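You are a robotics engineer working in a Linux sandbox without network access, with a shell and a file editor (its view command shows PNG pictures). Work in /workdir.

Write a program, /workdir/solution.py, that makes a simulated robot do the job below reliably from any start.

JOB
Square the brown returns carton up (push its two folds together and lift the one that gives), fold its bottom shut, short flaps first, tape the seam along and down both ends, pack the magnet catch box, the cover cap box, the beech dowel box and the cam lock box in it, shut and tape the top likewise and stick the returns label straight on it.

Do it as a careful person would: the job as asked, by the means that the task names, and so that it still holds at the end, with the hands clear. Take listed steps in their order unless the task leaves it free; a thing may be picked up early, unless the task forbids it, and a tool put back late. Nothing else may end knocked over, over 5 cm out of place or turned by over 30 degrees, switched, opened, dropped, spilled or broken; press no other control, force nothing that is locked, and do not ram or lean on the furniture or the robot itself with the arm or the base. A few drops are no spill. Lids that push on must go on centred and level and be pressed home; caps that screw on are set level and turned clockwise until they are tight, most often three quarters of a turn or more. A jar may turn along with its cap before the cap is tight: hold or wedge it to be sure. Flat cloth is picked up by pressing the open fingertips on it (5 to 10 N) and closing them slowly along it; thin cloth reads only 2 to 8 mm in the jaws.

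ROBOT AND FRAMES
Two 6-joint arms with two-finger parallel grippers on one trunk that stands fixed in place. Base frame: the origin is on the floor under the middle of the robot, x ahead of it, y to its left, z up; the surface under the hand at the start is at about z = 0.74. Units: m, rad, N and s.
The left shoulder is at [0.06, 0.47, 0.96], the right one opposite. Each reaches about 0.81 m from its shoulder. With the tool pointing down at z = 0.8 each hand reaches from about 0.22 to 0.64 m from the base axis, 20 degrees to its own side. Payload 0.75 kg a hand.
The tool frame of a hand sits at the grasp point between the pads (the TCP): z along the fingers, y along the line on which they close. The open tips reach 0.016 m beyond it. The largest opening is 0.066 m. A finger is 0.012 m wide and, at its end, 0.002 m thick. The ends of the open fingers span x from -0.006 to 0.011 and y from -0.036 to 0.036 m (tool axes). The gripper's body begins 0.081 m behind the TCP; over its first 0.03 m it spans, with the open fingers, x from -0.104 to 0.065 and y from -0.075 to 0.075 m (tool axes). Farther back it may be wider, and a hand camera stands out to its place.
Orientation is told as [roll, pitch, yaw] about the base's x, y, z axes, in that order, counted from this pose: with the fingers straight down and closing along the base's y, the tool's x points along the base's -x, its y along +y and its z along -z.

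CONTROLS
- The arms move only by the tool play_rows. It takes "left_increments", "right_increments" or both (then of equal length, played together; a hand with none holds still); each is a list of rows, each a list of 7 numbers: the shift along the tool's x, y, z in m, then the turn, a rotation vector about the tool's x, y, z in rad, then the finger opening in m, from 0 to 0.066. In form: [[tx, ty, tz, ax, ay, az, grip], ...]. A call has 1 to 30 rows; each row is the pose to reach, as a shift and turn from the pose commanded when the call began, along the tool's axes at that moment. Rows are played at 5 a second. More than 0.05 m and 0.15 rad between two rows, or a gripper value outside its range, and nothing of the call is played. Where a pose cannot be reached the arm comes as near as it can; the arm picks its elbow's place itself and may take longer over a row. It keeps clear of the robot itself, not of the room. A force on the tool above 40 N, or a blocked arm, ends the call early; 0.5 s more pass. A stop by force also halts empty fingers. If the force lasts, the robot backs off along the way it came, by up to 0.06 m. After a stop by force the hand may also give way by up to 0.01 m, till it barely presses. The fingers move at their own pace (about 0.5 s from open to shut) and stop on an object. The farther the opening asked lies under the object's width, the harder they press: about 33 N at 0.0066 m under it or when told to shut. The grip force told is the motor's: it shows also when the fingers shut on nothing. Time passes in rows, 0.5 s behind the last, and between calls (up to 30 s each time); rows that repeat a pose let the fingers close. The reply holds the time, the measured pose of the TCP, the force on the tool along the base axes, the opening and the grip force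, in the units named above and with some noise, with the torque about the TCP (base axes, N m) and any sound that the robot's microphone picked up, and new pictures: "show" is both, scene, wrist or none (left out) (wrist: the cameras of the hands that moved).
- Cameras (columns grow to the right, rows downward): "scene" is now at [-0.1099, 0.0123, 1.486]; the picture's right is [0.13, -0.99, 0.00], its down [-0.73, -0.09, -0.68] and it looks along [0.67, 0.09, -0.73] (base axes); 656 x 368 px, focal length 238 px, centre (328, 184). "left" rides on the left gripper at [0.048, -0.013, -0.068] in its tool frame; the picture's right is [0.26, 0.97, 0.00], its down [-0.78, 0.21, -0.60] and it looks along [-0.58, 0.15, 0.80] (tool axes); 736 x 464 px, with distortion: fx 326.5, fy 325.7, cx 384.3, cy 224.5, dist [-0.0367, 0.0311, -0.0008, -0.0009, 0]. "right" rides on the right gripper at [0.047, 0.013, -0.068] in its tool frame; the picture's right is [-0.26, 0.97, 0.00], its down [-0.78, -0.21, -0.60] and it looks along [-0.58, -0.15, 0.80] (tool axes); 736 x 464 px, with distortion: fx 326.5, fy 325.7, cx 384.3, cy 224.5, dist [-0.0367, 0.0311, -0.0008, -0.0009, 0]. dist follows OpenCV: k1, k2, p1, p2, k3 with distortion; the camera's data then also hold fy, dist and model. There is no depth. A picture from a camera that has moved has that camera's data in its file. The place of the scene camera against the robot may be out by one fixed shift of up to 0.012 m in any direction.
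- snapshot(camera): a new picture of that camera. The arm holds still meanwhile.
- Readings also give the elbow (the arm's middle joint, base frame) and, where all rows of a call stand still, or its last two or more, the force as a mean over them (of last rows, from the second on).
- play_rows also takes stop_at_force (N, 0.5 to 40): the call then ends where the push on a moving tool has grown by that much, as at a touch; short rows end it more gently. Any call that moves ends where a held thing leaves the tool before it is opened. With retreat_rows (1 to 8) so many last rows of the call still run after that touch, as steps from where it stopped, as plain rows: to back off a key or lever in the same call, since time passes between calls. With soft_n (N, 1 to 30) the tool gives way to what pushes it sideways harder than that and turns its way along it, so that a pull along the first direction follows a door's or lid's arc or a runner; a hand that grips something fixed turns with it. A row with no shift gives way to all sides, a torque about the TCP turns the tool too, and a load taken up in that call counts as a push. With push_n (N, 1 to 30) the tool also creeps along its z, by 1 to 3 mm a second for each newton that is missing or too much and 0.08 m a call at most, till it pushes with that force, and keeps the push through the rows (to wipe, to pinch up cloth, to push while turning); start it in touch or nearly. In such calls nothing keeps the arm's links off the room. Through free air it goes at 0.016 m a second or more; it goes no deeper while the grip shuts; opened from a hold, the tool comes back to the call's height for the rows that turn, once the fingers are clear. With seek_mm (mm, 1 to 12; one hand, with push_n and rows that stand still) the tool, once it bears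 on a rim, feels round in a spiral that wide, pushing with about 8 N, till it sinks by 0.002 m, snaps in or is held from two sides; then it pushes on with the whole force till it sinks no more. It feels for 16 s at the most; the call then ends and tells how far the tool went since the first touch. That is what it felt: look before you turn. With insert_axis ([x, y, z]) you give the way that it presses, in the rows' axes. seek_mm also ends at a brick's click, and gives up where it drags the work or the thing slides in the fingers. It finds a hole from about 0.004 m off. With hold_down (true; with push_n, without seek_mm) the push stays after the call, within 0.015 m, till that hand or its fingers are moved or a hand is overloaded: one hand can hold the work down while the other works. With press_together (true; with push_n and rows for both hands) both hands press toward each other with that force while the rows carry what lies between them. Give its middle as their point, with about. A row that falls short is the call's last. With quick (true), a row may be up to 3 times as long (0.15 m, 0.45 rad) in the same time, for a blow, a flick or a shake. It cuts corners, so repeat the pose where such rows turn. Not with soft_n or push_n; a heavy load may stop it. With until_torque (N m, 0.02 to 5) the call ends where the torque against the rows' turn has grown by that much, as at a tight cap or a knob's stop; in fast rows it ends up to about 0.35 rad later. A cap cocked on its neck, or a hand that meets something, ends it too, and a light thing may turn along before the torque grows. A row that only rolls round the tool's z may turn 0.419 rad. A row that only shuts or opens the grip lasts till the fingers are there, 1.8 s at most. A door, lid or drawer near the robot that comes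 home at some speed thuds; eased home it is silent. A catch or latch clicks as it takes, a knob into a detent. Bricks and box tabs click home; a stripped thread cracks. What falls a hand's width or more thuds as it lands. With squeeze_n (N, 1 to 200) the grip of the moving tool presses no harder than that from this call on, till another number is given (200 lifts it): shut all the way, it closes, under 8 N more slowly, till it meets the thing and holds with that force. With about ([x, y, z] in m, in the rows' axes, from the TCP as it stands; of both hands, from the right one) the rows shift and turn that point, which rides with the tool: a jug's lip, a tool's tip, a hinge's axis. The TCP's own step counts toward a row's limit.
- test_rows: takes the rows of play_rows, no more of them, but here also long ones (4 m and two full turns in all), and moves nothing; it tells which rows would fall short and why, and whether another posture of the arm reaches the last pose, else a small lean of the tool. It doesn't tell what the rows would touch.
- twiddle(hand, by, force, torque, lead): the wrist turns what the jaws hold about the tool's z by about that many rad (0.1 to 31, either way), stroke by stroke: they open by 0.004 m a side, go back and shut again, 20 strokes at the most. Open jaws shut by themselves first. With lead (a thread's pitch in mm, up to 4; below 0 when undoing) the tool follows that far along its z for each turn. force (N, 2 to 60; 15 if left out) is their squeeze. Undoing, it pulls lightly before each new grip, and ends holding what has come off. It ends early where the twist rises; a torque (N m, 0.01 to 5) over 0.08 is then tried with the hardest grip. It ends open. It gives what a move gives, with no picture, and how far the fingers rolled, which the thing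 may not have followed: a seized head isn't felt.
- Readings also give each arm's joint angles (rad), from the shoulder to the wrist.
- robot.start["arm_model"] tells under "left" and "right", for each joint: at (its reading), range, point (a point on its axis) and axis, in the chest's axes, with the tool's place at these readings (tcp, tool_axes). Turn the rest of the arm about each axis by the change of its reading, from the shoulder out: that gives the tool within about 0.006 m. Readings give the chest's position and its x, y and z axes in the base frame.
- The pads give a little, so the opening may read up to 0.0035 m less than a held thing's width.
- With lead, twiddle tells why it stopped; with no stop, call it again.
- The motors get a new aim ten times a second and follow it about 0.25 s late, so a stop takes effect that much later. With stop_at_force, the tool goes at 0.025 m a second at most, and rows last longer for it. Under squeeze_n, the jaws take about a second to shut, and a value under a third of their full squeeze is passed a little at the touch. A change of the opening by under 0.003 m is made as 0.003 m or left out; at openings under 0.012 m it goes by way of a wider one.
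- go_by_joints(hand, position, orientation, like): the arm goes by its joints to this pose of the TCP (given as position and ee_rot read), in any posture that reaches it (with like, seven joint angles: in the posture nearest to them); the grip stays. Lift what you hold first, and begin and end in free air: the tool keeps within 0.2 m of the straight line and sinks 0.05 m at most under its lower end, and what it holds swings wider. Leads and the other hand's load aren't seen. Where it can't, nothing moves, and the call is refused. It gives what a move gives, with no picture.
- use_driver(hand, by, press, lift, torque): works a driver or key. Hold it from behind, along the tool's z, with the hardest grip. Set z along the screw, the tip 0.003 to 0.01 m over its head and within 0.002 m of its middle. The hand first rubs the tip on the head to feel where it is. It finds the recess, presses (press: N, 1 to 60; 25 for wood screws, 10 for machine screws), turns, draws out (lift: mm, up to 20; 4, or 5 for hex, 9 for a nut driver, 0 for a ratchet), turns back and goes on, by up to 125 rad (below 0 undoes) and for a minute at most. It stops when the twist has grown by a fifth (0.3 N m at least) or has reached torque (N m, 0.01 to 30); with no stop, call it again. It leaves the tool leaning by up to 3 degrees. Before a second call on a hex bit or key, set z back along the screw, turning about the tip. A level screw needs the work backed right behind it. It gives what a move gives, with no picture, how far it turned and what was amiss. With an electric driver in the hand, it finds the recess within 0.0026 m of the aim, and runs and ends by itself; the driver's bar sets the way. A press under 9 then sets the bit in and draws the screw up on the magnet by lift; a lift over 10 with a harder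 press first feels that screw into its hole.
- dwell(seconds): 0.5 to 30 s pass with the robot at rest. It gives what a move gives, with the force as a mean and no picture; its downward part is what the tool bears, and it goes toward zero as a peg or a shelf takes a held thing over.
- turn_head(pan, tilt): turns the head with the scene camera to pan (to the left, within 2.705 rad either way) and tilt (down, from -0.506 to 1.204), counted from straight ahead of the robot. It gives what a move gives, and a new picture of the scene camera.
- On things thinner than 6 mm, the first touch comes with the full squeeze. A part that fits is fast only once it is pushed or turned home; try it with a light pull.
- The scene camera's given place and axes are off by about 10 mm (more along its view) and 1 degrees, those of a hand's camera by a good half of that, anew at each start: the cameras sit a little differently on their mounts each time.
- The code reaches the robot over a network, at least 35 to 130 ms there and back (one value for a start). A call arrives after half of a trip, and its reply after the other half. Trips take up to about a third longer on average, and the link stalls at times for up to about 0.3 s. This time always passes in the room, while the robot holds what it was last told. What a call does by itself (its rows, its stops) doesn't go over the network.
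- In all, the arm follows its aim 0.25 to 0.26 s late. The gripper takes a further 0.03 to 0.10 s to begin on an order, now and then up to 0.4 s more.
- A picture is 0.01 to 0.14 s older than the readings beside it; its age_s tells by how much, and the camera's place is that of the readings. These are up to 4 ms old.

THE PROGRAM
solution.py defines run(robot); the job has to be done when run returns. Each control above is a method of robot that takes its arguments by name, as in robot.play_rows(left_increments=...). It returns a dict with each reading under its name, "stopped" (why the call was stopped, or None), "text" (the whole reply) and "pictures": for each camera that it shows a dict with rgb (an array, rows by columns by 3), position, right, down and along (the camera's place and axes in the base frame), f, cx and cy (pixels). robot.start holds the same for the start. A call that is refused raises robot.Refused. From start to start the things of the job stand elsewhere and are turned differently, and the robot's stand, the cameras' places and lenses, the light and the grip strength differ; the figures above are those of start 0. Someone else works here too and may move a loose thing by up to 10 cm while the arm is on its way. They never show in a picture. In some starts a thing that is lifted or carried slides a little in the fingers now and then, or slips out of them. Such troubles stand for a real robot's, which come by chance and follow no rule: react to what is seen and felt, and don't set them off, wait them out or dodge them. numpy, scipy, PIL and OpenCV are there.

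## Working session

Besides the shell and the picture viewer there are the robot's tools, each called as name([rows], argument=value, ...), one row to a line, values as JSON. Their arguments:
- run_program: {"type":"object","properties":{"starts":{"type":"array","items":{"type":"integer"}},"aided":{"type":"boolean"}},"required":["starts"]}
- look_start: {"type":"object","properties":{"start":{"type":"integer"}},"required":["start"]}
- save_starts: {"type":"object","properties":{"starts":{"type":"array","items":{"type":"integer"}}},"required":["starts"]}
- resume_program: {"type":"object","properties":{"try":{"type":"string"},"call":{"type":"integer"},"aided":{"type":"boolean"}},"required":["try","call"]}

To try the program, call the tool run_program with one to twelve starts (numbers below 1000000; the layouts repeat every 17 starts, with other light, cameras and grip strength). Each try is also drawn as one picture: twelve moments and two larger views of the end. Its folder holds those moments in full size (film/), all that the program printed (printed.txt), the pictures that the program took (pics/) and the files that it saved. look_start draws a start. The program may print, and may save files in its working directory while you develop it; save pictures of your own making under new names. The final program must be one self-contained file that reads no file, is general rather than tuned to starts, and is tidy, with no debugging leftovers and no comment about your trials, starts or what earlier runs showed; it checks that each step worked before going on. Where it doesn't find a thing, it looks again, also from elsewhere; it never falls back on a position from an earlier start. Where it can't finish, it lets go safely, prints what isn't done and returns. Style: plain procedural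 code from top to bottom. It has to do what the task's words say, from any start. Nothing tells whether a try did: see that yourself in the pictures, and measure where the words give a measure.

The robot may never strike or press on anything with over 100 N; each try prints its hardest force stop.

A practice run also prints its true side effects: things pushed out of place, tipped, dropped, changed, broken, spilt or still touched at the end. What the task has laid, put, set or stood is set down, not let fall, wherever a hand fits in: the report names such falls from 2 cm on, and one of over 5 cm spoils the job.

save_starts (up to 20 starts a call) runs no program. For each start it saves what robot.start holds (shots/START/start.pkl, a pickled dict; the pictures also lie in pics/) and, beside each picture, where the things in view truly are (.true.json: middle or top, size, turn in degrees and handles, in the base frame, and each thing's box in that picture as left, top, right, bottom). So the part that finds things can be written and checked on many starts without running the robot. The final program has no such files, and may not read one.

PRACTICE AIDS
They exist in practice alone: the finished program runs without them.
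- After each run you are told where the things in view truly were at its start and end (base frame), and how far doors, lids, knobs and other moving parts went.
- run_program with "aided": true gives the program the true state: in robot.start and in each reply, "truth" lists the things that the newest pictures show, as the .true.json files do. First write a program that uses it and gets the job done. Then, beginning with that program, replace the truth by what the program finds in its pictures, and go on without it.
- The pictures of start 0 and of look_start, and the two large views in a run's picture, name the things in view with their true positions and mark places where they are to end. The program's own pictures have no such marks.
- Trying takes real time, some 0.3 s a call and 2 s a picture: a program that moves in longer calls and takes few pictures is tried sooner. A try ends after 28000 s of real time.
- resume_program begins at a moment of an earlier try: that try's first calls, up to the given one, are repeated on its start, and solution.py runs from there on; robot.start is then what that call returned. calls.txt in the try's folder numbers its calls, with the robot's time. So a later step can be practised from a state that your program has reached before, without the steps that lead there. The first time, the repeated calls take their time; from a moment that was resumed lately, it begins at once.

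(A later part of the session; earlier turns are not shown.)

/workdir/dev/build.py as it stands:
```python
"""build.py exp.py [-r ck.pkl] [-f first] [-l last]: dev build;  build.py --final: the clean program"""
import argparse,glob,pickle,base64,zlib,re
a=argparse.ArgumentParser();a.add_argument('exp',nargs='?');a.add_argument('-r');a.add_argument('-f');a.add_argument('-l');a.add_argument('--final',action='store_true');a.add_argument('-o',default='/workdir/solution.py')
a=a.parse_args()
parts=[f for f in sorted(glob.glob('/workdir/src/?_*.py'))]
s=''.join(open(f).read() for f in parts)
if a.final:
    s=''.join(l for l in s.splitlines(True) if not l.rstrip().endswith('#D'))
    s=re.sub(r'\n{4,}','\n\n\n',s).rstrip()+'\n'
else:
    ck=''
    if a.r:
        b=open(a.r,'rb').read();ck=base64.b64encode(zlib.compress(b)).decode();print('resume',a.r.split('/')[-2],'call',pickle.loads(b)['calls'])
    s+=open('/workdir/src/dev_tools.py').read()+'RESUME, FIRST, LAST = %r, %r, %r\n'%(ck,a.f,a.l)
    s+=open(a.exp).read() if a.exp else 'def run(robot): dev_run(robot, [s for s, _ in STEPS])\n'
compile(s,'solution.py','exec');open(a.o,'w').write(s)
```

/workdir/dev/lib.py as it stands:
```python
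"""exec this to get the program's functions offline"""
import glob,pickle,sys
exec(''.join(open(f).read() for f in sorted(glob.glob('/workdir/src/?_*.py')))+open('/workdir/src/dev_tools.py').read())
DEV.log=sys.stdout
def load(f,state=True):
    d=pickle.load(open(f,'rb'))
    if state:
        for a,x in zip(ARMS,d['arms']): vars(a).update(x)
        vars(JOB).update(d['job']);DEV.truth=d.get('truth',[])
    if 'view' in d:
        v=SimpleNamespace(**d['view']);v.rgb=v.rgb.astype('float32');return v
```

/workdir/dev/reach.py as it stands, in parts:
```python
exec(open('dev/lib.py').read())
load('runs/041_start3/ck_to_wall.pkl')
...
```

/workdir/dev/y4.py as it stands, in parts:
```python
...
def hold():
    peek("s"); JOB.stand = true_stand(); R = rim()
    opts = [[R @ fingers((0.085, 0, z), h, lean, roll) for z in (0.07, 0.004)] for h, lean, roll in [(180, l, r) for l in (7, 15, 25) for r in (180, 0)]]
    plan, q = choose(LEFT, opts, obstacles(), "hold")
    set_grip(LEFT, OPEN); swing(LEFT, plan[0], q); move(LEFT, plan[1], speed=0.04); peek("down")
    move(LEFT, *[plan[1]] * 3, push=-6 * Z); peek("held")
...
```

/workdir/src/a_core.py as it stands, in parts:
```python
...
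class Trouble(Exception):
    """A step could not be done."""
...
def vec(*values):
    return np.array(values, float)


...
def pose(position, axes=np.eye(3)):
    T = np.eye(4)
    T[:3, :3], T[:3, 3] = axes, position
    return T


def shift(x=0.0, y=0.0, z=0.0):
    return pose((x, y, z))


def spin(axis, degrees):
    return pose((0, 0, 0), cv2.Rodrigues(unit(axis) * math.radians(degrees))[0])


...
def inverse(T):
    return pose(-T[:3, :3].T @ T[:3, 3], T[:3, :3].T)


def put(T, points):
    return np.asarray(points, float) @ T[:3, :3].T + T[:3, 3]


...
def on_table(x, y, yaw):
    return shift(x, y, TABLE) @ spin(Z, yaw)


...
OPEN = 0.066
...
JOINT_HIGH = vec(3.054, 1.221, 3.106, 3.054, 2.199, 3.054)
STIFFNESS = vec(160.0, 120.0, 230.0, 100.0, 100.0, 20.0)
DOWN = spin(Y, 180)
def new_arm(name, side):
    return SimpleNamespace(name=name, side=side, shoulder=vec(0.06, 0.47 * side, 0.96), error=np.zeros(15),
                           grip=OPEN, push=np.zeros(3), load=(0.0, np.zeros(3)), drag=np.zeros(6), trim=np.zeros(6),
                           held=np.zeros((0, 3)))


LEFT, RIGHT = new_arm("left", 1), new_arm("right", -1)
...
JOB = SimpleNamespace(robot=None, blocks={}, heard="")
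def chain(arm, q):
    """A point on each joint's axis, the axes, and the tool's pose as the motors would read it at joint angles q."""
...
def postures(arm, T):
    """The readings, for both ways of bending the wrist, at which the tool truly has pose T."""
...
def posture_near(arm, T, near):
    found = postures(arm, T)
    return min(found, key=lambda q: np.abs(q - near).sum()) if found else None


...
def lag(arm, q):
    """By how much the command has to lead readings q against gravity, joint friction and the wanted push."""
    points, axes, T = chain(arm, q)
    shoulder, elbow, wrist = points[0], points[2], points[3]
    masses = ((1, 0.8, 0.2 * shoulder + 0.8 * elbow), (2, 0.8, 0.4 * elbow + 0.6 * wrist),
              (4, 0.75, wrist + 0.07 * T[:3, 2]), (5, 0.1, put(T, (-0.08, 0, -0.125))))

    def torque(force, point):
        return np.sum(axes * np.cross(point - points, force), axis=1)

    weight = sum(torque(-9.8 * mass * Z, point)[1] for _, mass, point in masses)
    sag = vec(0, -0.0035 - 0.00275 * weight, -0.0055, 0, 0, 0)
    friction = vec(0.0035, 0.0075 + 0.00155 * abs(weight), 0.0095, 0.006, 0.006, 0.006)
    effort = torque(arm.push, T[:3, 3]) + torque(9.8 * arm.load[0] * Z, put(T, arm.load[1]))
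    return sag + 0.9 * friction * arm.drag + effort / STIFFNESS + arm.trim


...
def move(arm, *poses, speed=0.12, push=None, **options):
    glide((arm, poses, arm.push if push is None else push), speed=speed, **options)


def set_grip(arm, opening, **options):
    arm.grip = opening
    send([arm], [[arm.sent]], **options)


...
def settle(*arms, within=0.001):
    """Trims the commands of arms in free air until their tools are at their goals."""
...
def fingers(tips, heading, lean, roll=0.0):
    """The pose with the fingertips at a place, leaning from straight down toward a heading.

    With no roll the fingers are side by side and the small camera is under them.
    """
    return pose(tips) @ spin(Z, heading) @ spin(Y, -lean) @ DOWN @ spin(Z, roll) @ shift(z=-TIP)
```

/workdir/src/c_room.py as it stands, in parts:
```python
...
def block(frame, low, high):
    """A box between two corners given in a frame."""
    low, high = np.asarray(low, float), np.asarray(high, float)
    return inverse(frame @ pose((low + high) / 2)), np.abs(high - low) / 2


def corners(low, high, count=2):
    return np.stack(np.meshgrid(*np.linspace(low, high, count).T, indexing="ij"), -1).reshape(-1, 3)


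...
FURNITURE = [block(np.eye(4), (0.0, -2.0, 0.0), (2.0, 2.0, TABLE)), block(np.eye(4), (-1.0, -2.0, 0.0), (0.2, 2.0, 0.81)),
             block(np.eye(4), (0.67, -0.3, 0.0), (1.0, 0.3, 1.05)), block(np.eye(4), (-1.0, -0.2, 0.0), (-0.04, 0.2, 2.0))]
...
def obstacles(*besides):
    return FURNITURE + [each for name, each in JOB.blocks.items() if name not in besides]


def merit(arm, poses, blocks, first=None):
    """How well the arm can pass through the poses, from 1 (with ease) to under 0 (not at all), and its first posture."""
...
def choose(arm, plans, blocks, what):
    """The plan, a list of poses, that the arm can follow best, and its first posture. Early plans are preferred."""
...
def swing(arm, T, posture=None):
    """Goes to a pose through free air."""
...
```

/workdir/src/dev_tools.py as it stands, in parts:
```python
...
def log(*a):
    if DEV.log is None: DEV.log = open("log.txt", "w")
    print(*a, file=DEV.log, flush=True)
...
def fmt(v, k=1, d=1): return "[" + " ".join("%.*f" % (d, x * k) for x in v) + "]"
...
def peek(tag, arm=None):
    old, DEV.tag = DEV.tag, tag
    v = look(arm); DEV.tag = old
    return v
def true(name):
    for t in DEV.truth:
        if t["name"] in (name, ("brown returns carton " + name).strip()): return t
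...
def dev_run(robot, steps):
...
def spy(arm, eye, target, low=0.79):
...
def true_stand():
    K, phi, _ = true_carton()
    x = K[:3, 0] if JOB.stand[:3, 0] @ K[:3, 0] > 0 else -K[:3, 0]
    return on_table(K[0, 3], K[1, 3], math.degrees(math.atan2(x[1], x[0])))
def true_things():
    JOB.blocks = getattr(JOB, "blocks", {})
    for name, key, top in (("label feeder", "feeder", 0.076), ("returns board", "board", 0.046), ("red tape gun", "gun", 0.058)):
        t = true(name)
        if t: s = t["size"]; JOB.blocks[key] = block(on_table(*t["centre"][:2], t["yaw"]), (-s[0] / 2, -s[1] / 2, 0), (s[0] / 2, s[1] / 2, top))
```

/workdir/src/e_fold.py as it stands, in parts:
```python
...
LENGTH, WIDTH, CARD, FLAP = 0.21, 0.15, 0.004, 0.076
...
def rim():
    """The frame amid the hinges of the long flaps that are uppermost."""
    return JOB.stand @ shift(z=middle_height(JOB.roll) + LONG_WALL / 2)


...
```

```bash
cd /workdir; cat > dev/t1.py <<'E'
exec(open('dev/lib.py').read())
for f in sorted(glob.glob('runs/045_start3/v*.pkl')):
    v=load(f); t=true('red tape gun')
    G=RIGHT.pose@inverse(JOB.hold)
    if t:
        print(f[-14:], put(inverse(G),t['centre']).round(4), [put(inverse(G),h).round(4) for h in t['handles']], t['yaw'],t.get('tilt'))
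print(t, JOB.hold.round(4))
E
python3 dev/t1.py; python3 dev/mont.py runs/045_start3/v002r_on.pkl runs/045_start3/v003s_on.pkl runs/045_start3/v008r_on.pkl runs/045_start3/v009s_on.pkl -c 2 -s 1
```

```text
v001s_near.pkl [-0.1386  0.0567  0.001 ] [array([-0.2316,  0.0391,  0.0007])] -84.0 90
3/v002r_on.pkl [-1.386e-01  5.760e-02  1.000e-04] [array([-2.318e-01,  3.980e-02, -2.000e-04])] -74.0 89
3/v003s_on.pkl [-1.386e-01  5.760e-02  1.000e-04] [array([-2.318e-01,  3.980e-02, -2.000e-04])] -74.0 89
3/v004r_on.pkl [-0.1395  0.0578  0.0007] [array([-0.233 ,  0.0402,  0.0004])] 138.0 89
3/v005s_on.pkl [-0.1405  0.0575  0.0007] [array([-0.234 ,  0.0399,  0.0004])] 138.0 89
3/v006r_on.pkl [-0.139   0.0581  0.0011] [array([-0.2331,  0.0406,  0.0012])] 137.0 89
3/v007s_on.pkl [-0.139   0.0581  0.0011] [array([-0.2331,  0.0406,  0.0012])] 137.0 89
3/v008r_on.pkl [-0.1412  0.0582  0.0009] [array([-0.2343,  0.04  ,  0.0012])] 137.0 89
3/v009s_on.pkl [-0.1412  0.0582  0.0009] [array([-0.2343,  0.04  ,  0.0012])] 137.0 89
3/v010r_on.pkl [-0.1411  0.0579  0.0013] [array([-0.2347,  0.0393,  0.0015])] 136.0 89
3/v011s_on.pkl [-0.1411  0.0579  0.0013] [array([-0.2347,  0.0393,  0.0015])] 136.0 89
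{'name': 'red tape gun', 'centre': [0.574, -0.245, 0.895], 'size': [0.307, 0.125, 0.058], 'yaw': 136.0, 'tilt': 89, 'foot_top_z': [0.761, 1.029], 'handles': [[0.625, -0.294, 0.959]]} [[-9.832e-01 -2.000e-03  1.824e-01 -1.829e-01]
 [-2.000e-03  1.000e+00  5.000e-04  3.690e-02]
 [-1.824e-01  1.000e-04 -9.832e-01  9.100e-03]
 [ 0.000e+00  0.000e+00  0.000e+00  1.000e+00]]
```

View /workdir/dev/v.png

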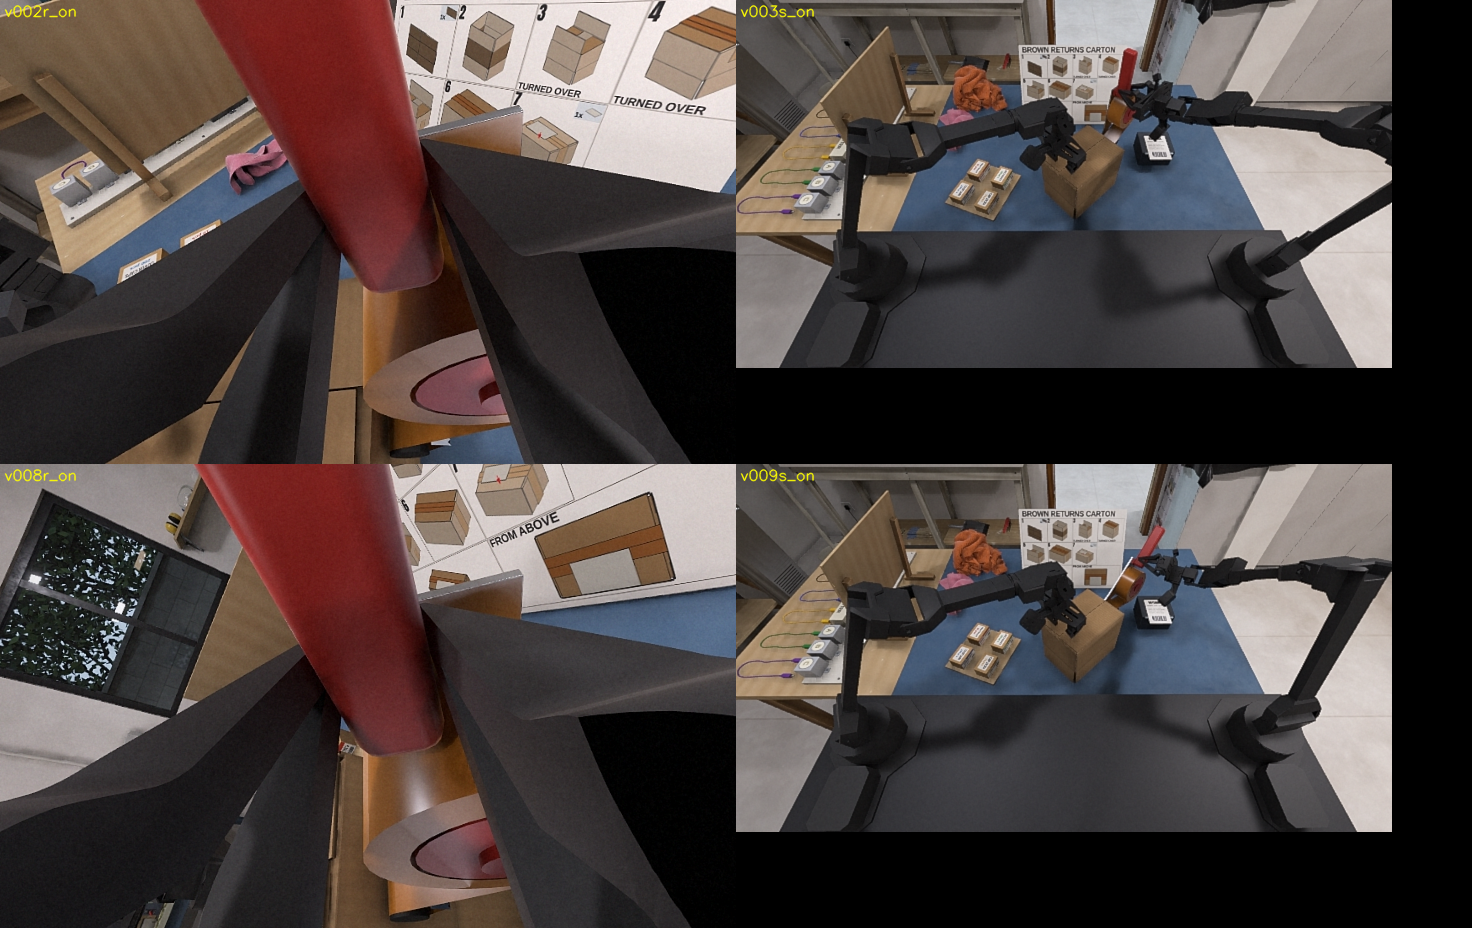

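```bash
cd /workdir; cat > dev/z1.py <<'E'
def gun_at(x, z, alpha):
    return rim() @ pose((x, 0, z), np.column_stack([-Z, -X, Y])) @ spin(Z, -alpha) @ JOB.hold
XA, ZT = -0.109, 0.002
def roller(tag=""):
    G = inverse(rim()) @ RIGHT.pose @ inverse(JOB.hold)
    log("  R", tag, fmt(G[:3, 3], 1000), "a=%.1f" % math.degrees(math.atan2(G[0, 0], -G[2, 0])), "w%.1f" % (RIGHT.width * 1000), "f", fmt(rim()[:3, :3].T @ RIGHT.force, 1, 0), JOB.heard); 
def stick():
    peek("s"); JOB.stand = true_stand(); JOB.hold = shift(-0.003, -0.003) @ JOB.hold
    t = JOB.stand[:3, 0]; JOB.heard = ""
    for a in (0, 30, 60):
        log("alpha", a)
        move(RIGHT, gun_at(XA - 0.024, -0.05, a), speed=0.06); settle(RIGHT); roller()
        move(RIGHT, gun_at(XA - 0.012, -0.05, a), speed=0.03); roller()
        for f in (3, 6, 9, 12):
            move(RIGHT, *[RIGHT.goal] * 2, push=f * t); roller(f)
        move(RIGHT, gun_at(XA - 0.012, -0.025, a), speed=0.02); roller("up"); peek("on", RIGHT); peek("on")
        if "rip" in JOB.heard: break
        move(RIGHT, gun_at(XA - 0.024, -0.025, a), speed=0.03, push=0 * t)
    JOB.alpha = a
def run(robot): dev_run(robot, [calibrate, stick])
E
python3 dev/build.py dev/z1.py -r runs/045_start3/ck_stick.pkl
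```

```text
resume 045_start3 call 201
```

resume_program(try="045_start3", call=201, aided=true)

```text
start 3: the program ran to its end; ended at 321 s after 13 calls; force stops 0; side effects: returns back bottom is still touched; returns front bottom is still touched; returns gun is still touched; picture: runs/046_start3/film.png
truly, at the start (base frame, m): brown returns carton middle [0.41, 0.005, 0.742], turned -90.0 degrees; magnet catch box middle [0.447, 0.315, 0.767], turned 159.0 degrees; brown returns carton inside top [0.365, 0.005, 0.818], turned -90.0 degrees; cover cap box middle [0.35, 0.353, 0.767], turned 159.0 degrees; beech dowel box middle [0.412, 0.225, 0.767], turned 159.0 degrees; cam lock box middle [0.315, 0.263, 0.767], turned 159.0 degrees; returns label middle [0.514, -0.335, 0.815], turned -90.0 degrees; returns board middle [0.381, 0.289, 0.744], turned 159.0 degrees; brown returns carton back bottom flap middle [0.321, -0.145, 0.751], turned to 0.0 degrees (shut 90.0, open 0.0); brown returns carton front bottom flap middle [0.321, 0.005, 0.742], turned to 0.0 degrees (shut 90.0, open 0.0); brown returns carton back wall middle [0.41, -0.145, 0.751], turned to 178.0 degrees (shut 90.0, open 0.0); brown returns carton left bottom flap middle [0.325, 0.035, 0.748], turned to 0.0 degrees (shut 90.0, open 0.0); brown returns carton left wall middle [0.41, 0.035, 0.748], turned to 2.0 degrees (shut 90.0, open 0.0); brown returns carton back top flap middle [0.499, -0.145, 0.751], turned to 0.0 degrees (shut 90.0, open 0.0); brown returns carton front top flap middle [0.499, 0.005, 0.742], turned to 0.0 degrees (shut 90.0, open 0.0); brown returns carton left top flap middle [0.495, 0.035, 0.748], turned to 0.0 degrees (shut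 90.0, open 0.0)
truly, at the end (base frame, m): brown returns carton middle [0.333, -0.103, 0.867], turned -45.0 degrees; magnet catch box middle [0.447, 0.315, 0.767], turned 159.0 degrees; brown returns carton inside top [0.387, -0.049, 0.911], turned -45.0 degrees; cover cap box middle [0.35, 0.353, 0.767], turned 159.0 degrees; beech dowel box middle [0.412, 0.225, 0.767], turned 159.0 degrees; cam lock box middle [0.315, 0.263, 0.767], turned 159.0 degrees; returns label middle [0.514, -0.335, 0.815], turned -90.0 degrees; brown returns carton left bottom flap middle [0.34, -0.003, 0.911], turned to 93.0 degrees (shut 90.0, open 0.0); red tape gun middle [0.505, -0.164, 1.033], turned -45.0 degrees; brown returns carton left wall middle [0.315, 0.025, 0.866], turned to 87.7 degrees (shut 90.0, open 0.0); brown returns carton front bottom flap middle [0.36, -0.076, 0.917], turned to 90.0 degrees (shut 90.0, open 0.0); brown returns carton back bottom flap middle [0.419, -0.026, 0.917], turned to 90.5 degrees (shut 90.0, open 0.0); brown returns carton back wall middle [0.446, 0.001, 0.867], turned to 92.3 degrees (shut 90.0, open 0.0); brown returns carton right bottom flap middle [0.439, -0.099, 0.911], turned to 94.1 degrees (shut 90.0, open 0.0); brown returns carton left top flap middle [0.315, 0.025, 0.781], turned to 0.0 degrees (shut 90.0, open 0.0); brown returns carton front top flap middle [0.333, -0.103, 0.778], turned to 0.5 degrees (shut 90.0, open 0.0)
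truly, parts that move: brown returns carton back bottom flap turns from 90 (shut) to 0 (open) degrees: 0 at the start, 0 to 90.5 on the way, 90.5 at the end; brown returns carton front bottom flap turns from 90 (shut) to 0 (open) degrees: 0 at the start, 0 to 90 on the way, 90 at the end; brown returns carton back wall turns from 90 (shut) to 0 (open) degrees: 178 at the start, 92.2 to 178 on the way, 92.3 at the end; brown returns carton left bottom flap turns from 90 (shut) to 0 (open) degrees: 0 at the start, 0 to 93 on the way, 93 at the end; brown returns carton left wall turns from 90 (shut) to 0 (open) degrees: 2 at the start, 2 to 87.8 on the way, 87.7 at the end; brown returns carton back top flap turns from 90 (shut) to 0 (open) degrees: 0 at the start, 0 to 0 on the way, 0 at the end; brown returns carton front top flap turns from 90 (shut) to 0 (open) degrees: 0 at the start, 0 to 1.1 on the way, 0.5 at the end; brown returns carton left top flap turns from 90 (shut) to 0 (open) degrees: 0 at the start, 0 to 0 on the way, 0 at the end
```

```bash
cd /workdir; dev/lg 046 stick 130 | grep -v "^    [0-9]"
```

```text
== stick call 201 t=0 real 0
  v001s_s t=0 K[0.390 -0.051 0.867] x[-0.70 0.71 -0.00] z[0.00 -0.00 -1.00] phi=87.7 bb=90 fb=90 lb=93
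alpha 0
  R  [-132.7 0.4 -52.5] a=0.0 w21.6 f [-1 -2 -9] 
  R  [-121.0 -0.7 -54.1] a=0.1 w21.6 f [-3 -8 -8] 
  R 3 [-117.5 1.0 -54.2] a=-0.2 w21.6 f [-2 -8 -7] 
  R 6 [-116.3 0.4 -53.7] a=-1.1 w21.6 f [-5 -9 -6] 
  R 9 [-116.9 1.2 -54.7] a=-1.8 w21.6 f [-5 -8 -6] 
  R 12 [-115.8 0.8 -54.6] a=-3.1 w21.6 f [-5 -8 -6] 
    !! None heard: rip
  R up [-115.1 -1.3 -29.0] a=-3.5 w21.6 f [-5 -2 -11]  rip
  v002r_on t=321 
  v003s_on t=321 K[0.390 -0.051 0.867] x[-0.70 0.71 -0.00] z[0.00 -0.00 -1.00] phi=87.7 bb=90 fb=90 lb=93 rb=94
== end call 214 t=321 real 22
```

```bash
cd /workdir; python3 - <<'E'
s=open('src/a_core.py').read()
s=s.replace("effort = torque(arm.push, T[:3, 3]) +","effort = torque(arm.push, put(T, arm.point)) +")
s=s.replace("held=np.zeros((0, 3)))","held=np.zeros((0, 3)), point=np.zeros(3))")
open('src/a_core.py','w').write(s)
E
cat > dev/z2.py <<'E'
def gun_at(x, z, alpha):
    return rim() @ pose((x, 0, z), np.column_stack([-Z, -X, Y])) @ spin(Z, -alpha) @ JOB.hold
XA, ZT, RR = -0.109, 0.002, 0.012
def roller(tag=""):
    G = inverse(rim()) @ RIGHT.pose @ inverse(JOB.hold)
    log("  R", tag, fmt(G[:3, 3], 1000), "a=%.1f" % math.degrees(math.atan2(G[0, 0], -G[2, 0])), "w%.1f" % (RIGHT.width * 1000), "f", fmt(rim()[:3, :3].T @ RIGHT.force, 1, 0), JOB.heard); JOB.heard = ""
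def far_hold(x):
    R = rim()
    opts = [[R @ fingers((x, -0.055, z), h, lean, roll) for z in (0.04, 0.003)] for lean in (20, 30) for h in (90, 120) for roll in (90, -90)]
    return opts
def over():
    t = JOB.stand[:3, 0]; f = 5
    JOB.hold = shift(0, 0.0045) @ JOB.hold; RIGHT.point = inverse(JOB.hold)[:3, 3]
    move(RIGHT, gun_at(XA - RR, -0.025, 0), push=f * t, speed=0.03); roller()
    move(RIGHT, gun_at(XA - RR, ZT - 0.004, 0), speed=0.03); roller("edge"); peek("edge")
    for a in (30, 60, 90):
        c, s = math.cos(math.radians(a)), math.sin(math.radians(a))
        move(RIGHT, gun_at(XA + 0.004 * s - RR * c, ZT - 0.004 * c + RR * s, 0), push=f * (c * t - s * Z), speed=0.02); roller(a)
    peek("top")
    for x in (-0.08, -0.06, -0.04): move(RIGHT, gun_at(x, ZT + RR, -5), speed=0.03); roller(x)
    peek("top"); peek("top", RIGHT)
def run(robot): dev_run(robot, [calibrate, over])
E
python3 dev/build.py dev/z2.py -r runs/046_start3/ck_end.pkl -f over
```

```text
resume 046_start3 call 214
```

resume_program(try="046_start3", call=214, aided=true)

```text
start 3: the program ran to its end; ended at 328 s after 8 calls; force stops 0; side effects: returns back bottom is still touched; returns front bottom is still touched; returns gun is still touched; picture: runs/047_start3/film.png
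truly, at the start (base frame, m): brown returns carton middle [0.41, 0.005, 0.742], turned -90.0 degrees; magnet catch box middle [0.447, 0.315, 0.767], turned 159.0 degrees; brown returns carton inside top [0.365, 0.005, 0.818], turned -90.0 degrees; cover cap box middle [0.35, 0.353, 0.767], turned 159.0 degrees; beech dowel box middle [0.412, 0.225, 0.767], turned 159.0 degrees; cam lock box middle [0.315, 0.263, 0.767], turned 159.0 degrees; returns label middle [0.514, -0.335, 0.815], turned -90.0 degrees; returns board middle [0.381, 0.289, 0.744], turned 159.0 degrees; brown returns carton back bottom flap middle [0.321, -0.145, 0.751], turned to 0.0 degrees (shut 90.0, open 0.0); brown returns carton front bottom flap middle [0.321, 0.005, 0.742], turned to 0.0 degrees (shut 90.0, open 0.0); brown returns carton back wall middle [0.41, -0.145, 0.751], turned to 178.0 degrees (shut 90.0, open 0.0); brown returns carton left bottom flap middle [0.325, 0.035, 0.748], turned to 0.0 degrees (shut 90.0, open 0.0); brown returns carton left wall middle [0.41, 0.035, 0.748], turned to 2.0 degrees (shut 90.0, open 0.0); brown returns carton back top flap middle [0.499, -0.145, 0.751], turned to 0.0 degrees (shut 90.0, open 0.0); brown returns carton front top flap middle [0.499, 0.005, 0.742], turned to 0.0 degrees (shut 90.0, open 0.0); brown returns carton left top flap middle [0.495, 0.035, 0.748], turned to 0.0 degrees (shut 90.0, open 0.0)
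truly, at the end (base frame, m): brown returns carton middle [0.333, -0.103, 0.867], turned -45.0 degrees; magnet catch box middle [0.447, 0.315, 0.767], turned 159.0 degrees; cover cap box middle [0.35, 0.353, 0.767], turned 159.0 degrees; beech dowel box middle [0.412, 0.225, 0.767], turned 159.0 degrees; cam lock box middle [0.315, 0.263, 0.767], turned 159.0 degrees; returns label middle [0.514, -0.335, 0.815], turned -90.0 degrees; brown returns carton left bottom flap middle [0.34, -0.003, 0.911], turned to 93.0 degrees (shut 90.0, open 0.0); red tape gun middle [0.486, -0.152, 1.056], turned -61.0 degrees; brown returns carton left wall middle [0.315, 0.025, 0.866], turned to 87.7 degrees (shut 90.0, open 0.0); brown returns carton front bottom flap middle [0.36, -0.076, 0.917], turned to 90.0 degrees (shut 90.0, open 0.0); brown returns carton back bottom flap middle [0.419, -0.026, 0.917], turned to 90.5 degrees (shut 90.0, open 0.0); brown returns carton back wall middle [0.446, 0.001, 0.867], turned to 92.3 degrees (shut 90.0, open 0.0); brown returns carton right bottom flap middle [0.439, -0.099, 0.911], turned to 94.1 degrees (shut 90.0, open 0.0); brown returns carton left top flap middle [0.315, 0.025, 0.781], turned to 0.0 degrees (shut 90.0, open 0.0); brown returns carton front top flap middle [0.333, -0.103, 0.778], turned to 0.5 degrees (shut 90.0, open 0.0); brown returns carton right wall middle [0.464, -0.127, 0.867], turned to 87.7 degrees (shut 90.0, open 0.0)
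truly, parts that move: brown returns carton back bottom flap turns from 90 (shut) to 0 (open) degrees: 0 at the start, 0 to 90.5 on the way, 90.5 at the end; brown returns carton front bottom flap turns from 90 (shut) to 0 (open) degrees: 0 at the start, 0 to 90 on the way, 90 at the end; brown returns carton back wall turns from 90 (shut) to 0 (open) degrees: 178 at the start, 92.3 to 178 on the way, 92.3 at the end; brown returns carton left bottom flap turns from 90 (shut) to 0 (open) degrees: 0 at the start, 0 to 93 on the way, 93 at the end; brown returns carton left wall turns from 90 (shut) to 0 (open) degrees: 2 at the start, 2 to 87.7 on the way, 87.7 at the end; brown returns carton back top flap turns from 90 (shut) to 0 (open) degrees: 0 at the start, 0 to 0 on the way, 0 at the end; brown returns carton front top flap turns from 90 (shut) to 0 (open) degrees: 0 at the start, 0 to 0.5 on the way, 0.5 at the end; brown returns carton left top flap turns from 90 (shut) to 0 (open) degrees: 0 at the start, 0 to 0 on the way, 0 at the end
^^^^^^^^^^^^^^^^^^^^^^^^^^^^^^^^^^^
  File "solution.py", line 270, in move
    glide((arm, poses, arm.push if push is None else push), speed=speed, **options)
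    ~~~~~^^^^^^^^^^^^^^^^^^^^^^^^^^^^^^^^^^^^^^^^^^^^^^^^^^^^^^^^^^^^^^^^^^^^^^^^^^
  File "solution.py", line 266, in glide
    send(arms, [commands_for(*each) for each in zip(arms, tracks, pushes)], **options)
                ~~~~~~~~~~~~^^^^^^^
  File "solution.py", line 222, in commands_for
    raise Trouble(f"the {arm.name} arm cannot reach {T[:3, 3].round(3)}")
<run_path>.Trouble: the right arm cannot reach [ 0.441 -0.116  1.119]
```

```bash
cd /workdir; dev/lg 047 over 130 | grep -v "^    [0-9!]"; python3 dev/mont.py runs/047_start3/v00[234]*.pkl -c 2 -s 1.5 -k 170 20 490 250
```

```text
== over call 214 t=0 real 0
  R  [-109.3 -1.3 -23.2] a=1.4 w21.6 f [1 6 -4]  rip
  R edge [-109.1 0.4 -5.8] a=2.0 w21.6 f [-2 -2 -8] 
  v001s_edge t=323 K[0.390 -0.051 0.867] x[-0.70 0.71 -0.00] z[0.00 -0.00 -1.00] phi=87.7 bb=90 fb=90 lb=93
  R 30 [-109.7 2.6 -6.7] a=1.1 w21.6 f [-3 -1 -9] 
  R 60 [-109.2 3.6 -8.9] a=0.2 w21.6 f [-3 -2 -8] 
  R 90 [-109.3 6.1 -8.2] a=-0.4 w21.6 f [-2 -2 -9] 
  v002s_top t=326 K[0.390 -0.051 0.867] x[-0.70 0.71 -0.00] z[0.00 -0.00 -1.00] phi=87.7 bb=90 fb=90 lb=93
  R -0.08 [-101.4 11.1 -10.3] a=-8.6 w22.4 f [-6 -9 -5]  rip
Traceback (most recent call last):
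  File "solution.py", line 973, in dev_run
    s()
    ~^^
  File "solution.py", line 1019, in over
    for x in (-0.08, -0.06, -0.04): move(RIGHT, gun_at(x, ZT + RR, -5), speed=0.03); roller(x)
                                    ~~~~^^^^^^^^^^^^^^^^^^^^^^^^^^^^^^^^^^^^^^^^^^^
  File "solution.py", line 270, in move
    glide((arm, poses, arm.push if push is None else push), speed=speed, **options)
    ~~~~~^^^^^^^^^^^^^^^^^^^^^^^^^^^^^^^^^^^^^^^^^^^^^^^^^^^^^^^^^^^^^^^^^^^^^^^^^^
  File "solution.py", line 266, in glide
    send(arms, [commands_for(*each) for each in zip(arms, tracks, pushes)], **options)
                ~~~~~~~~~~~~^^^^^^^
  File "solution.py", line 222, in commands_for
    raise Trouble(f"the {arm.name} arm cannot reach {T[:3, 3].round(3)}")
<run_path>.Trouble: the right arm cannot reach [ 0.441 -0.116  1.119]
```

```bash
cd /workdir
cat > dev/fitlag.py <<'E'
exec(open('dev/lib.py').read())
import itertools
R=[]
for f in sorted(glob.glob('runs/0[34]*/rows.pkl')):
    if '044' in f or '043' in f: continue
    for r in pickle.load(open(f,'rb')):
        if len(r)==10: R.append((f[5:8],)+r)
print(len(R))
def feats(arm,q,load):
    points, axes, T = chain(arm, q)
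    shoulder, elbow, wrist = points[0], points[2], points[3]
    masses = ((1, 0.8, 0.2 * shoulder + 0.8 * elbow), (2, 0.8, 0.4 * elbow + 0.6 * wrist),(4, 0.75, wrist + 0.07 * T[:3, 2]), (5, 0.1, put(T, (-0.08, 0, -0.125))))
    tq=lambda F,p: np.sum(axes*np.cross(p-points,F),axis=1)
    g=sum(tq(9.8*m*Z,p)*(np.arange(6)<=j) for j,m,p in masses)
    l=tq(9.8*load[0]*Z,put(T,load[1]))
    J=np.c_[np.cross(axes,T[:3,3]-points),axes]
    return g,l,J
D=[]
for run,call,name,q,aim,c,F,M,drag,push,load in R:
    arm=LEFT if name=='left' else RIGHT
    g,l,J=feats(arm,q,load); D.append((c-q,g,l,drag,np.linalg.norm(push),J@np.r_[F,M],np.abs(c-q).max()))
e,g,l,d,p,tau,mx=[np.array(x) for x in zip(*D)]
def rob(A,b):
    w=np.ones(len(b))
    for _ in range(20):
        x=np.linalg.lstsq(A*w[:,None],b*w,rcond=None)[0]; r=b-A@x; s=1.5*np.median(abs(r))+1e-9; w=1/np.sqrt(1+(r/s)**2)
    return x,s
for j in range(6):
    m=(p==0)&(abs(d[:,j])==1)&(mx<0.12)
    A=np.c_[np.ones(len(e)),g[:,j],l[:,j],d[:,j],d[:,j]*abs(g[:,j]+l[:,j])]
    x,s=rob(A[m],e[m,j]); print(j,m.sum(),'1,g,l,d,d|g|',(x*1000).round(2),'s',round(s*1000,1),'g range',np.percentile(g[m,j],[5,95]).round(1))
    m=mx<0.15
    x,s=rob(np.c_[e[:,j],np.ones(len(e)),g[:,j]][m],-tau[m,j]); print('     tau~e,1,g',x.round(2),round(s,2))
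E
python3 dev/fitlag.py
```

```text
502
0 274 1,g,l,d,d|g| [-0.13  0.    0.    1.77  0.  ] s 3.0 g range [0. 0.]
     tau~e,1,g [1.4114e+02 1.0000e-02 0.0000e+00] 0.75
1 334 1,g,l,d,d|g| [-4.99  2.24  8.52  6.92  1.7 ] s 4.2 g range [-9.3 -0.7]
     tau~e,1,g [ 9.606e+01  1.090e+00 -5.000e-02] 1.14
2 340 1,g,l,d,d|g| [1.17 2.38 4.56 6.15 0.42] s 4.3 g range [-4.2 -1.7]
     tau~e,1,g [192.34  -0.46  -0.46] 1.2
3 315 1,g,l,d,d|g| [-0.88 16.8  11.89  1.35  4.28] s 5.7 g range [0.  0.4]
     tau~e,1,g [22.04 -0.04  0.83] 0.41
4 338 1,g,l,d,d|g| [ 0.48  4.5  12.66  3.84 -0.24] s 4.6 g range [-0.4  0.6]
     tau~e,1,g [78.38  0.1  -0.85] 1.12
5 340 1,g,l,d,d|g| [ 1.15 41.21 87.18  3.11  6.35] s 4.9 g range [-0.   0.1]
     tau~e,1,g [ 3.02 -0.    0.25] 0.06
```

```bash
cd /workdir; cat >> dev/fitlag.py <<'E'
for k,r in enumerate(R):
    if r[0] in ('046','047') and r[2]=='right': print(r[0],r[1],(e[k]*1000).round(0),(-tau[k]).round(2))
E
python3 dev/fitlag.py | tail -18
```

```text
5 340 1,g,l,d,d|g| [ 1.15 41.21 87.18  3.11  6.35] s 4.9 g range [-0.   0.1]
     tau~e,1,g [ 3.02 -0.    0.25] 0.06
046 203 [  4. -44. -20.   8.  -1.  -3.] [ 0.07 -4.8  -4.09  0.33  1.43 -0.1 ]
046 204 [  3. -48. -18.   8.   0.   0.] [ 0.17 -4.02 -3.28  0.35  1.33  0.02]
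046 205 [  1. -51.  -3.  -1.   7.  -3.] [ 1.02 -4.52 -1.3  -0.05  1.14 -0.06]
046 206 [ -4. -53. -21.  -8.  11.   8.] [ 0.23 -5.34 -3.95  0.28  1.82 -0.11]
046 207 [  1. -59.  -0.  -4.   1.   1.] [ 0.61 -4.72 -1.54  0.01  1.13 -0.05]
046 208 [  4. -55.   0.  12.  11. -10.] [ 0.29 -4.32 -1.37 -0.07  1.16 -0.16]
046 209 [  7. -54.  -1.   7.  10.   8.] [ 2.03 -4.24 -0.73 -0.15  1.5   0.11]
046 210 [ 14. -53.  -3.   5.  12.  22.] [ 1.99 -4.1  -1.06  0.22  1.64  0.48]
046 211 [ 16. -52.  -6.   7.   5.  43.] [ 2.06 -3.78 -0.6   0.22  1.56  0.58]
046 212 [ 10. -53. -20. -19.  10.  74.] [ 2.53 -5.99 -4.34  0.67  2.35  0.63]
047 215 [  1. -16. -17.   3.  13.  21.] [ 0.42 -1.68 -3.08  0.54  1.16  0.29]
047 216 [  5. -52. -21.   7.  -1.  12.] [ 0.97 -4.61 -3.37  0.44  1.33  0.19]
047 218 [  9. -49. -21.  -6.   2.  27.] [ 1.21 -4.69 -3.56  0.43  1.38  0.21]
047 219 [  3. -53. -19. -28.   4.  43.] [ 1.41 -4.44 -3.06  0.25  1.37  0.1 ]
047 220 [  7. -52. -19.  16.  -3. -15.] [ 0.7  -4.82 -3.6   0.18  1.15 -0.08]
047 222 [ 17. -45.  -4.  -5.  13.  60.] [ 2.61 -3.79 -0.52  0.64  0.72  0.82]
```

```bash
cd /workdir; python3 - <<'E'
s=open('src/a_core.py').read()
s=s.replace("STIFFNESS = vec(160.0, 120.0, 230.0, 100.0, 100.0, 20.0)","STIFFNESS = vec(155.0, 115.0, 220.0, 85.0, 85.0, 11.5)")
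s=s.replace("""    friction = vec(0.0035, 0.0075 + 0.00155 * abs(weight), 0.0095, 0.006, 0.006, 0.006)
    effort = torque(arm.push, put(T, arm.point)) + torque(9.8 * arm.load[0] * Z, put(T, arm.load[1]))
""","""    effort = torque(arm.push, put(T, arm.point)) + torque(9.8 * arm.load[0] * Z, put(T, arm.load[1]))
    friction = vec(0.003, 0.0075 + 0.0017 * abs(weight + effort[1]), 0.0085, 0.004, 0.0045, 0.004)
""")
open('src/a_core.py','w').write(s)
E
cat > src/g_tape.py <<'E'

# ---------------------------------------------------------------- taping

# The gun's frame lies amid its roller, with x along the handle toward the nose and y toward the blade and the roll.
ROLLER = 0.012
GUN_LOW, GUN_HIGH = vec(-0.295, -0.012, -0.029), vec(0.012, 0.118, 0.029)
GUN_GRIP = fingers((-0.182, 0.037, -0.008), 0, -4)
END, TOP = LENGTH / 2 + CARD, CARD / 2


def gun_at(x, z, swing_forward, y=0.0):
    """The tool's pose with the roller at a place over the seam, and the gun's nose swung forward from straight down."""
    return rim() @ pose((x, y, z), np.column_stack([-Z, -X, Y])) @ spin(Z, -swing_forward) @ JOB.hold


def roller_place():
    return put(inverse(rim()) @ RIGHT.pose, RIGHT.point)


def on_carton(x, z, facing):
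    """The roller's middle and the outward normal where it touches a point from a side, counted from the top."""
    normal = spin(Y, facing)[:3, 2]
    return vec(x, 0, z) + ROLLER * normal, normal


def roll_to(x, z, facing, nose, press, slack):
    """Rolls on to a point of the carton's outline, pressing on it and pulling the harder the more the roller trails."""
    place, normal = on_carton(x, z, facing)
    ahead, tape = np.cross(Y, normal), JOB.tape
    for _ in range(5):
        goal = place + tape.offset
        push = rim()[:3, :3] @ (-press * normal + tape.pull * ahead + tape.aside * Y)
        move(RIGHT, gun_at(goal[0], goal[2], nose), push=push, speed=0.04)
        off = roller_place() - goal
        log("  R", fmt(goal, 1000, 0), "off", fmt(off, 1000), "pull %.1f aside %.1f" % (tape.pull, tape.aside), "o", fmt(tape.offset, 1000), "w%.1f" % (RIGHT.width * 1000), JOB.heard[-4:]); JOB.heard = ""  #D
        tape.pull = np.clip(tape.pull - 250 * (off @ ahead), -1, 7)
        tape.aside = np.clip(tape.aside - 250 * off[1], -5, 5)
        if facing % 90 == 0:
            tape.offset = np.clip(tape.offset + 0.5 * (off @ normal) * normal, -0.012, 0.012)
        if off @ ahead > -slack:
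            return
    raise Trouble("the tape gun is stuck")
E
cat > dev/z3.py <<'E'
def gun_true():
    t = true("red tape gun")
    return pose(t["centre"]) @ spin(Z, t["yaw"]) @ shift(0.0343 + 0.1074, 0.008 - 0.0624)
def hold():
    RIGHT.point = LEFT.point = np.zeros(3); JOB.heard = ""
    peek("s"); JOB.stand = true_stand(); R = rim()
    opts = [[R @ fingers((0.085, 0, z), 180, 6, 180) for z in (0.07, 0.004)]]
    plan, q = choose(LEFT, opts, obstacles(), "hold")
    set_grip(LEFT, OPEN); swing(LEFT, plan[0], q); move(LEFT, plan[1], speed=0.04)
    move(LEFT, *[plan[1]] * 3, push=-10 * Z); peek("held"); JOB.stand = true_stand()
def take_gun():
    G = JOB.gun; T = G @ GUN_GRIP
    set_grip(RIGHT, 0.05); swing(RIGHT, T @ shift(z=-0.06)); move(RIGHT, T, speed=0.06); settle(RIGHT)
    set_grip(RIGHT, 0.0)
    JOB.hold = inverse(G) @ RIGHT.pose; JOB.hold[1, 3] = 0.037; RIGHT.point = inverse(JOB.hold)[:3, 3]
    RIGHT.load = (0.24, put(inverse(JOB.hold), (-0.1, 0.05, 0)))
    RIGHT.held = put(inverse(JOB.hold), corners(GUN_LOW, GUN_HIGH, 3)); JOB.blocks.pop("gun", 0)
    move(RIGHT, shift(z=0.25) @ T, speed=0.1); peek("up", RIGHT); peek("up")
    JOB.blocks["carton"] = block(JOB.stand, (-0.109, -0.079, 0), (0.109, 0.079, 0.18))
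    way = [gun_at(-0.14, z, 10) for z in (0.04, 0, -0.045)] + [gun_at(-0.109, 0.014, 5), gun_at(-0.05, 0.014, 0), gun_at(0, 0.014, 0), gun_at(0.05, 0.014, 0), gun_at(0.1, 0.014, -10), gun_at(0.11, 0.014, -40), gun_at(0.121, -0.05, -70)]
    s, q = merit(RIGHT, way, FURNITURE); log(s, q)
    swing(RIGHT, way[0], q); move(RIGHT, *way[1:3], speed=0.06); settle(RIGHT); peek("near"); peek("near", RIGHT)
def wall_a():
    JOB.tape = SimpleNamespace(offset=np.zeros(3), pull=0.0, aside=0.0)
    for f in (0, 2, 4, 4, 4): roll_to(-END, -0.045, -90, 10, f, 1)
    JOB.tape.pull = 2
    for z in (-0.03, -0.015): roll_to(-END, z, -90, 10, 4, 0.006)
    roll_to(-END, TOP - 0.003, -90, 10, 3.5, 0.003); peek("edge")
    for a in (-60, -30): roll_to(-END + 0.001, TOP - 0.001, a, 10, 4, 0.003)
    for x in (-END + 0.005, -0.085, -0.06, -0.035): roll_to(x, TOP, 0, 5, 7, 0.005)
    peek("top"); peek("top", RIGHT)
def top():
    move(LEFT, *[LEFT.goal] * 2, push=0 * Z); move(LEFT, shift(0, 0.06, 0.06) @ LEFT.goal, speed=0.05); peek("s")
    spy(LEFT, put(rim(), (0.13, -0.19, 0.05)), put(rim(), (0.09, 0, 0))); peek("side", LEFT)
    for x in (-0.01, 0.015, 0.04, 0.065, 0.085, 0.098): roll_to(x, TOP, 0, -5, 7, 0.005)
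    peek("side", LEFT); peek("s")
def run(robot): dev_run(robot, [calibrate, hold, take_gun, wall_a, top])
E
python3 dev/build.py dev/z3.py -r runs/040_start3/ck_hold.pkl
cat > dev/t1.py <<'E'
exec(open('dev/lib.py').read())
load('runs/040_start3/ck_hold.pkl'); JOB.hold=GUN_GRIP
way = [gun_at(-0.14, z, 10) for z in (0.04, 0, -0.045)] + [gun_at(-0.109, 0.014, 5), gun_at(-0.05, 0.014, 0), gun_at(0, 0.014, -5), gun_at(0.05, 0.014, -5), gun_at(0.1, 0.014, -10), gun_at(0.11, 0.014, -40), gun_at(0.121, -0.05, -70)]
s,q=merit(RIGHT,way,FURNITURE); print(s)
for T in way: q=posture_near(RIGHT,T,q); print(q.round(1))
E
python3 dev/t1.py
```

```text
resume 040_start3 call 172
-infTraceback (most recent call last):
  File "/workdir/dev/t1.py", line 5, in <module>
    for T in way: q=posture_near(RIGHT,T,q); print(q.round(1))
                    ~~~~~~~~~~~~^^^^^^^^^^^
  File "<string>", line 164, in posture_near
  File "<string>", line 164, in <lambda>
TypeError: unsupported operand type(s) for -: 'float' and 'NoneType'
```

```bash
cd /workdir; cat > dev/t1.py <<'E'
exec(open('dev/lib.py').read())
load('runs/040_start3/ck_hold.pkl')
KEY=[(-0.14,0.04,10),(-0.14,-0.045,10),(-0.121,-0.045,10),(-0.109,0.014,5),(-0.07,0.014,3),(-0.035,0.014,0),(0,0.014,-3),(0.035,0.014,-5),(0.07,0.014,-8),(0.1,0.014,-10),(0.105,0.014,-25),(0.11,0.014,-40),(0.118,0.005,-55),(0.121,-0.05,-70),(0.121,-0.05,-35)]
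for lean in (-4,):
    JOB.hold=fingers((-0.182, 0.037, -0.008), 0, lean)
    for k in KEY: print(k,[q.round(1).tolist() for q in postures(RIGHT,gun_at(*k))])
for lean in (-15,-5,10,25):
    JOB.hold=fingers((-0.182, 0.037, -0.008), 0, lean); print('lean',lean)
    for hd in (110,120,130,140,150,165,180):
        row=[]
        for c in ((0.33,-0.02),(0.33,-0.08),(0.38,-0.02),(0.38,-0.08)):
            m=[]
            for roll in (180,0):
                JOB.stand,JOB.roll=on_table(*c,hd),roll
                m.append(max(-9,merit(RIGHT,[gun_at(*k) for k in KEY],FURNITURE)[0]))
            row.append('%5.1f/%4.1f'%tuple(m))
        print(hd,*row)
E
python3 dev/t1.py
```

```text
(-0.14, 0.04, 10) [[0.3, 0.1, 2.0, 2.4, 0.7, 0.9], [0.3, 0.1, 2.0, -0.7, -0.7, -2.3]]
(-0.14, -0.045, 10) [[0.3, 0.3, 2.1, 2.6, 0.9, 0.6], [0.3, 0.3, 2.1, -0.6, -0.9, -2.5]]
(-0.121, -0.045, 10) [[0.4, 0.2, 2.1, 2.6, 0.9, 0.6], [0.4, 0.2, 2.1, -0.5, -0.9, -2.6]]
(-0.109, 0.014, 5) [[0.5, 0.1, 2.1, 2.6, 0.7, 0.6], [0.5, 0.1, 2.1, -0.5, -0.7, -2.6]]
(-0.07, 0.014, 3) [[0.6, 0.0, 2.1, 2.8, 0.7, 0.4], [0.6, 0.0, 2.1, -0.4, -0.7, -2.8]]
(-0.035, 0.014, 0) [[0.7, 0.0, 2.1, 3.0, 0.6, 0.1], [0.7, 0.0, 2.1, -0.1, -0.7, -3.0]]
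(0, 0.014, -3) [[0.9, 0.0, 2.1, -3.1, 0.6, -0.1], [0.9, 0.0, 2.1, 0.1, -0.6, 3.0]]
(0.035, 0.014, -5) [[1.0, 0.0, 2.1, -2.8, 0.6, -0.3], [1.0, 0.0, 2.1, 0.3, -0.7, 2.8]]
(0.07, 0.014, -8) [[1.1, 0.0, 2.1, -2.6, 0.7, -0.5], [1.1, 0.0, 2.1, 0.5, -0.7, 2.6]]
(0.1, 0.014, -10) [[1.2, 0.1, 2.0, -2.5, 0.7, -0.7], [1.2, 0.1, 2.0, 0.6, -0.7, 2.5]]
(0.105, 0.014, -25) [[1.3, 0.2, 1.9, -2.4, 0.7, -1.1], [1.3, 0.2, 1.9, 0.8, -0.8, 2.1]]
(0.11, 0.014, -40) [[1.4, 0.3, 1.9, -2.3, 0.8, -1.4], [1.4, 0.3, 1.9, 0.9, -0.8, 1.7]]
(0.118, 0.005, -55) [[1.5, 0.4, 1.8, -2.2, 0.9, -1.7], [1.5, 0.4, 1.8, 0.9, -0.9, 1.5]]
(0.121, -0.05, -70) [[1.6, 0.6, 1.7, -2.3, 1.0, -1.8], [1.6, 0.6, 1.7, 0.9, -1.0, 1.4]]
(0.121, -0.05, -35) [[1.4, 0.4, 1.9, -2.4, 0.9, -1.1], [1.4, 0.4, 1.9, 0.8, -0.9, 2.0]]
lean -15
110  -0.1/-0.7   0.9/-0.4  -0.1/-0.8   0.6/-0.3
120   0.5/-0.4  -0.1/-0.4   0.2/-0.4  -9.0/-9.0
130  -9.0/-9.0  -9.0/-9.0  -9.0/-9.0  -9.0/-9.0
140  -9.0/-9.0  -9.0/-9.0  -9.0/-9.0  -9.0/-9.0
150  -9.0/-9.0  -9.0/-9.0  -9.0/-9.0  -9.0/-9.0
165  -9.0/-9.0  -9.0/-9.0   0.1/-0.4   0.2/-0.4
180   1.0/-0.4   1.0/-0.4   0.2/-0.4   0.2/-0.4
lean -5
110  -9.0/-9.0   0.6/-0.1  -9.0/-9.0   0.6/-0.1
120   0.4/-0.1  -0.3/-0.3   0.1/-0.1  -9.0/-9.0
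130  -9.0/-9.0  -9.0/-9.0  -9.0/-9.0  -9.0/-9.0
140  -9.0/-9.0  -9.0/-9.0  -9.0/-9.0  -9.0/-9.0
150  -9.0/-9.0  -9.0/-9.0  -9.0/-9.0  -9.0/-9.0
165  -9.0/-9.0  -9.0/-9.0  -9.0/-9.0  -9.0/-9.0
180  -0.0/-0.1  -0.0/-0.1   0.1/-0.1   0.1/-0.1
lean 10
110  -9.0/-9.0  -9.0/-9.0  -9.0/-9.0  -9.0/-9.0
120  -9.0/-9.0  -9.0/-9.0  -9.0/-9.0  -9.0/-9.0
130  -9.0/-9.0  -9.0/-9.0  -9.0/-9.0  -9.0/-9.0
140  -9.0/-9.0  -9.0/-9.0  -9.0/-9.0  -9.0/-9.0
150  -9.0/-9.0  -9.0/-9.0  -9.0/-9.0  -9.0/-9.0
165  -9.0/-9.0  -9.0/-9.0  -9.0/-9.0  -9.0/-9.0
180  -9.0/-9.0  -9.0/-9.0  -9.0/-9.0  -9.0/-9.0
lean 25
110  -9.0/-9.0  -9.0/-9.0  -9.0/-9.0  -9.0/-9.0
120  -9.0/-9.0  -9.0/-9.0  -9.0/-9.0  -9.0/-9.0
130  -9.0/-9.0  -9.0/-9.0  -9.0/-9.0  -9.0/-0.1
140  -9.0/-1.9  -9.0/-1.9  -9.0/-1.2  -9.0/-1.2
150  -9.0/-2.2  -9.0/-2.2  -9.0/-1.7  -9.0/-1.7
165  -9.0/-1.7  -9.0/-2.3  -9.0/-1.4  -9.0/-1.4
180  -9.0/-9.0  -0.9/-9.0  -9.0/-9.0  -9.0/-9.0
```

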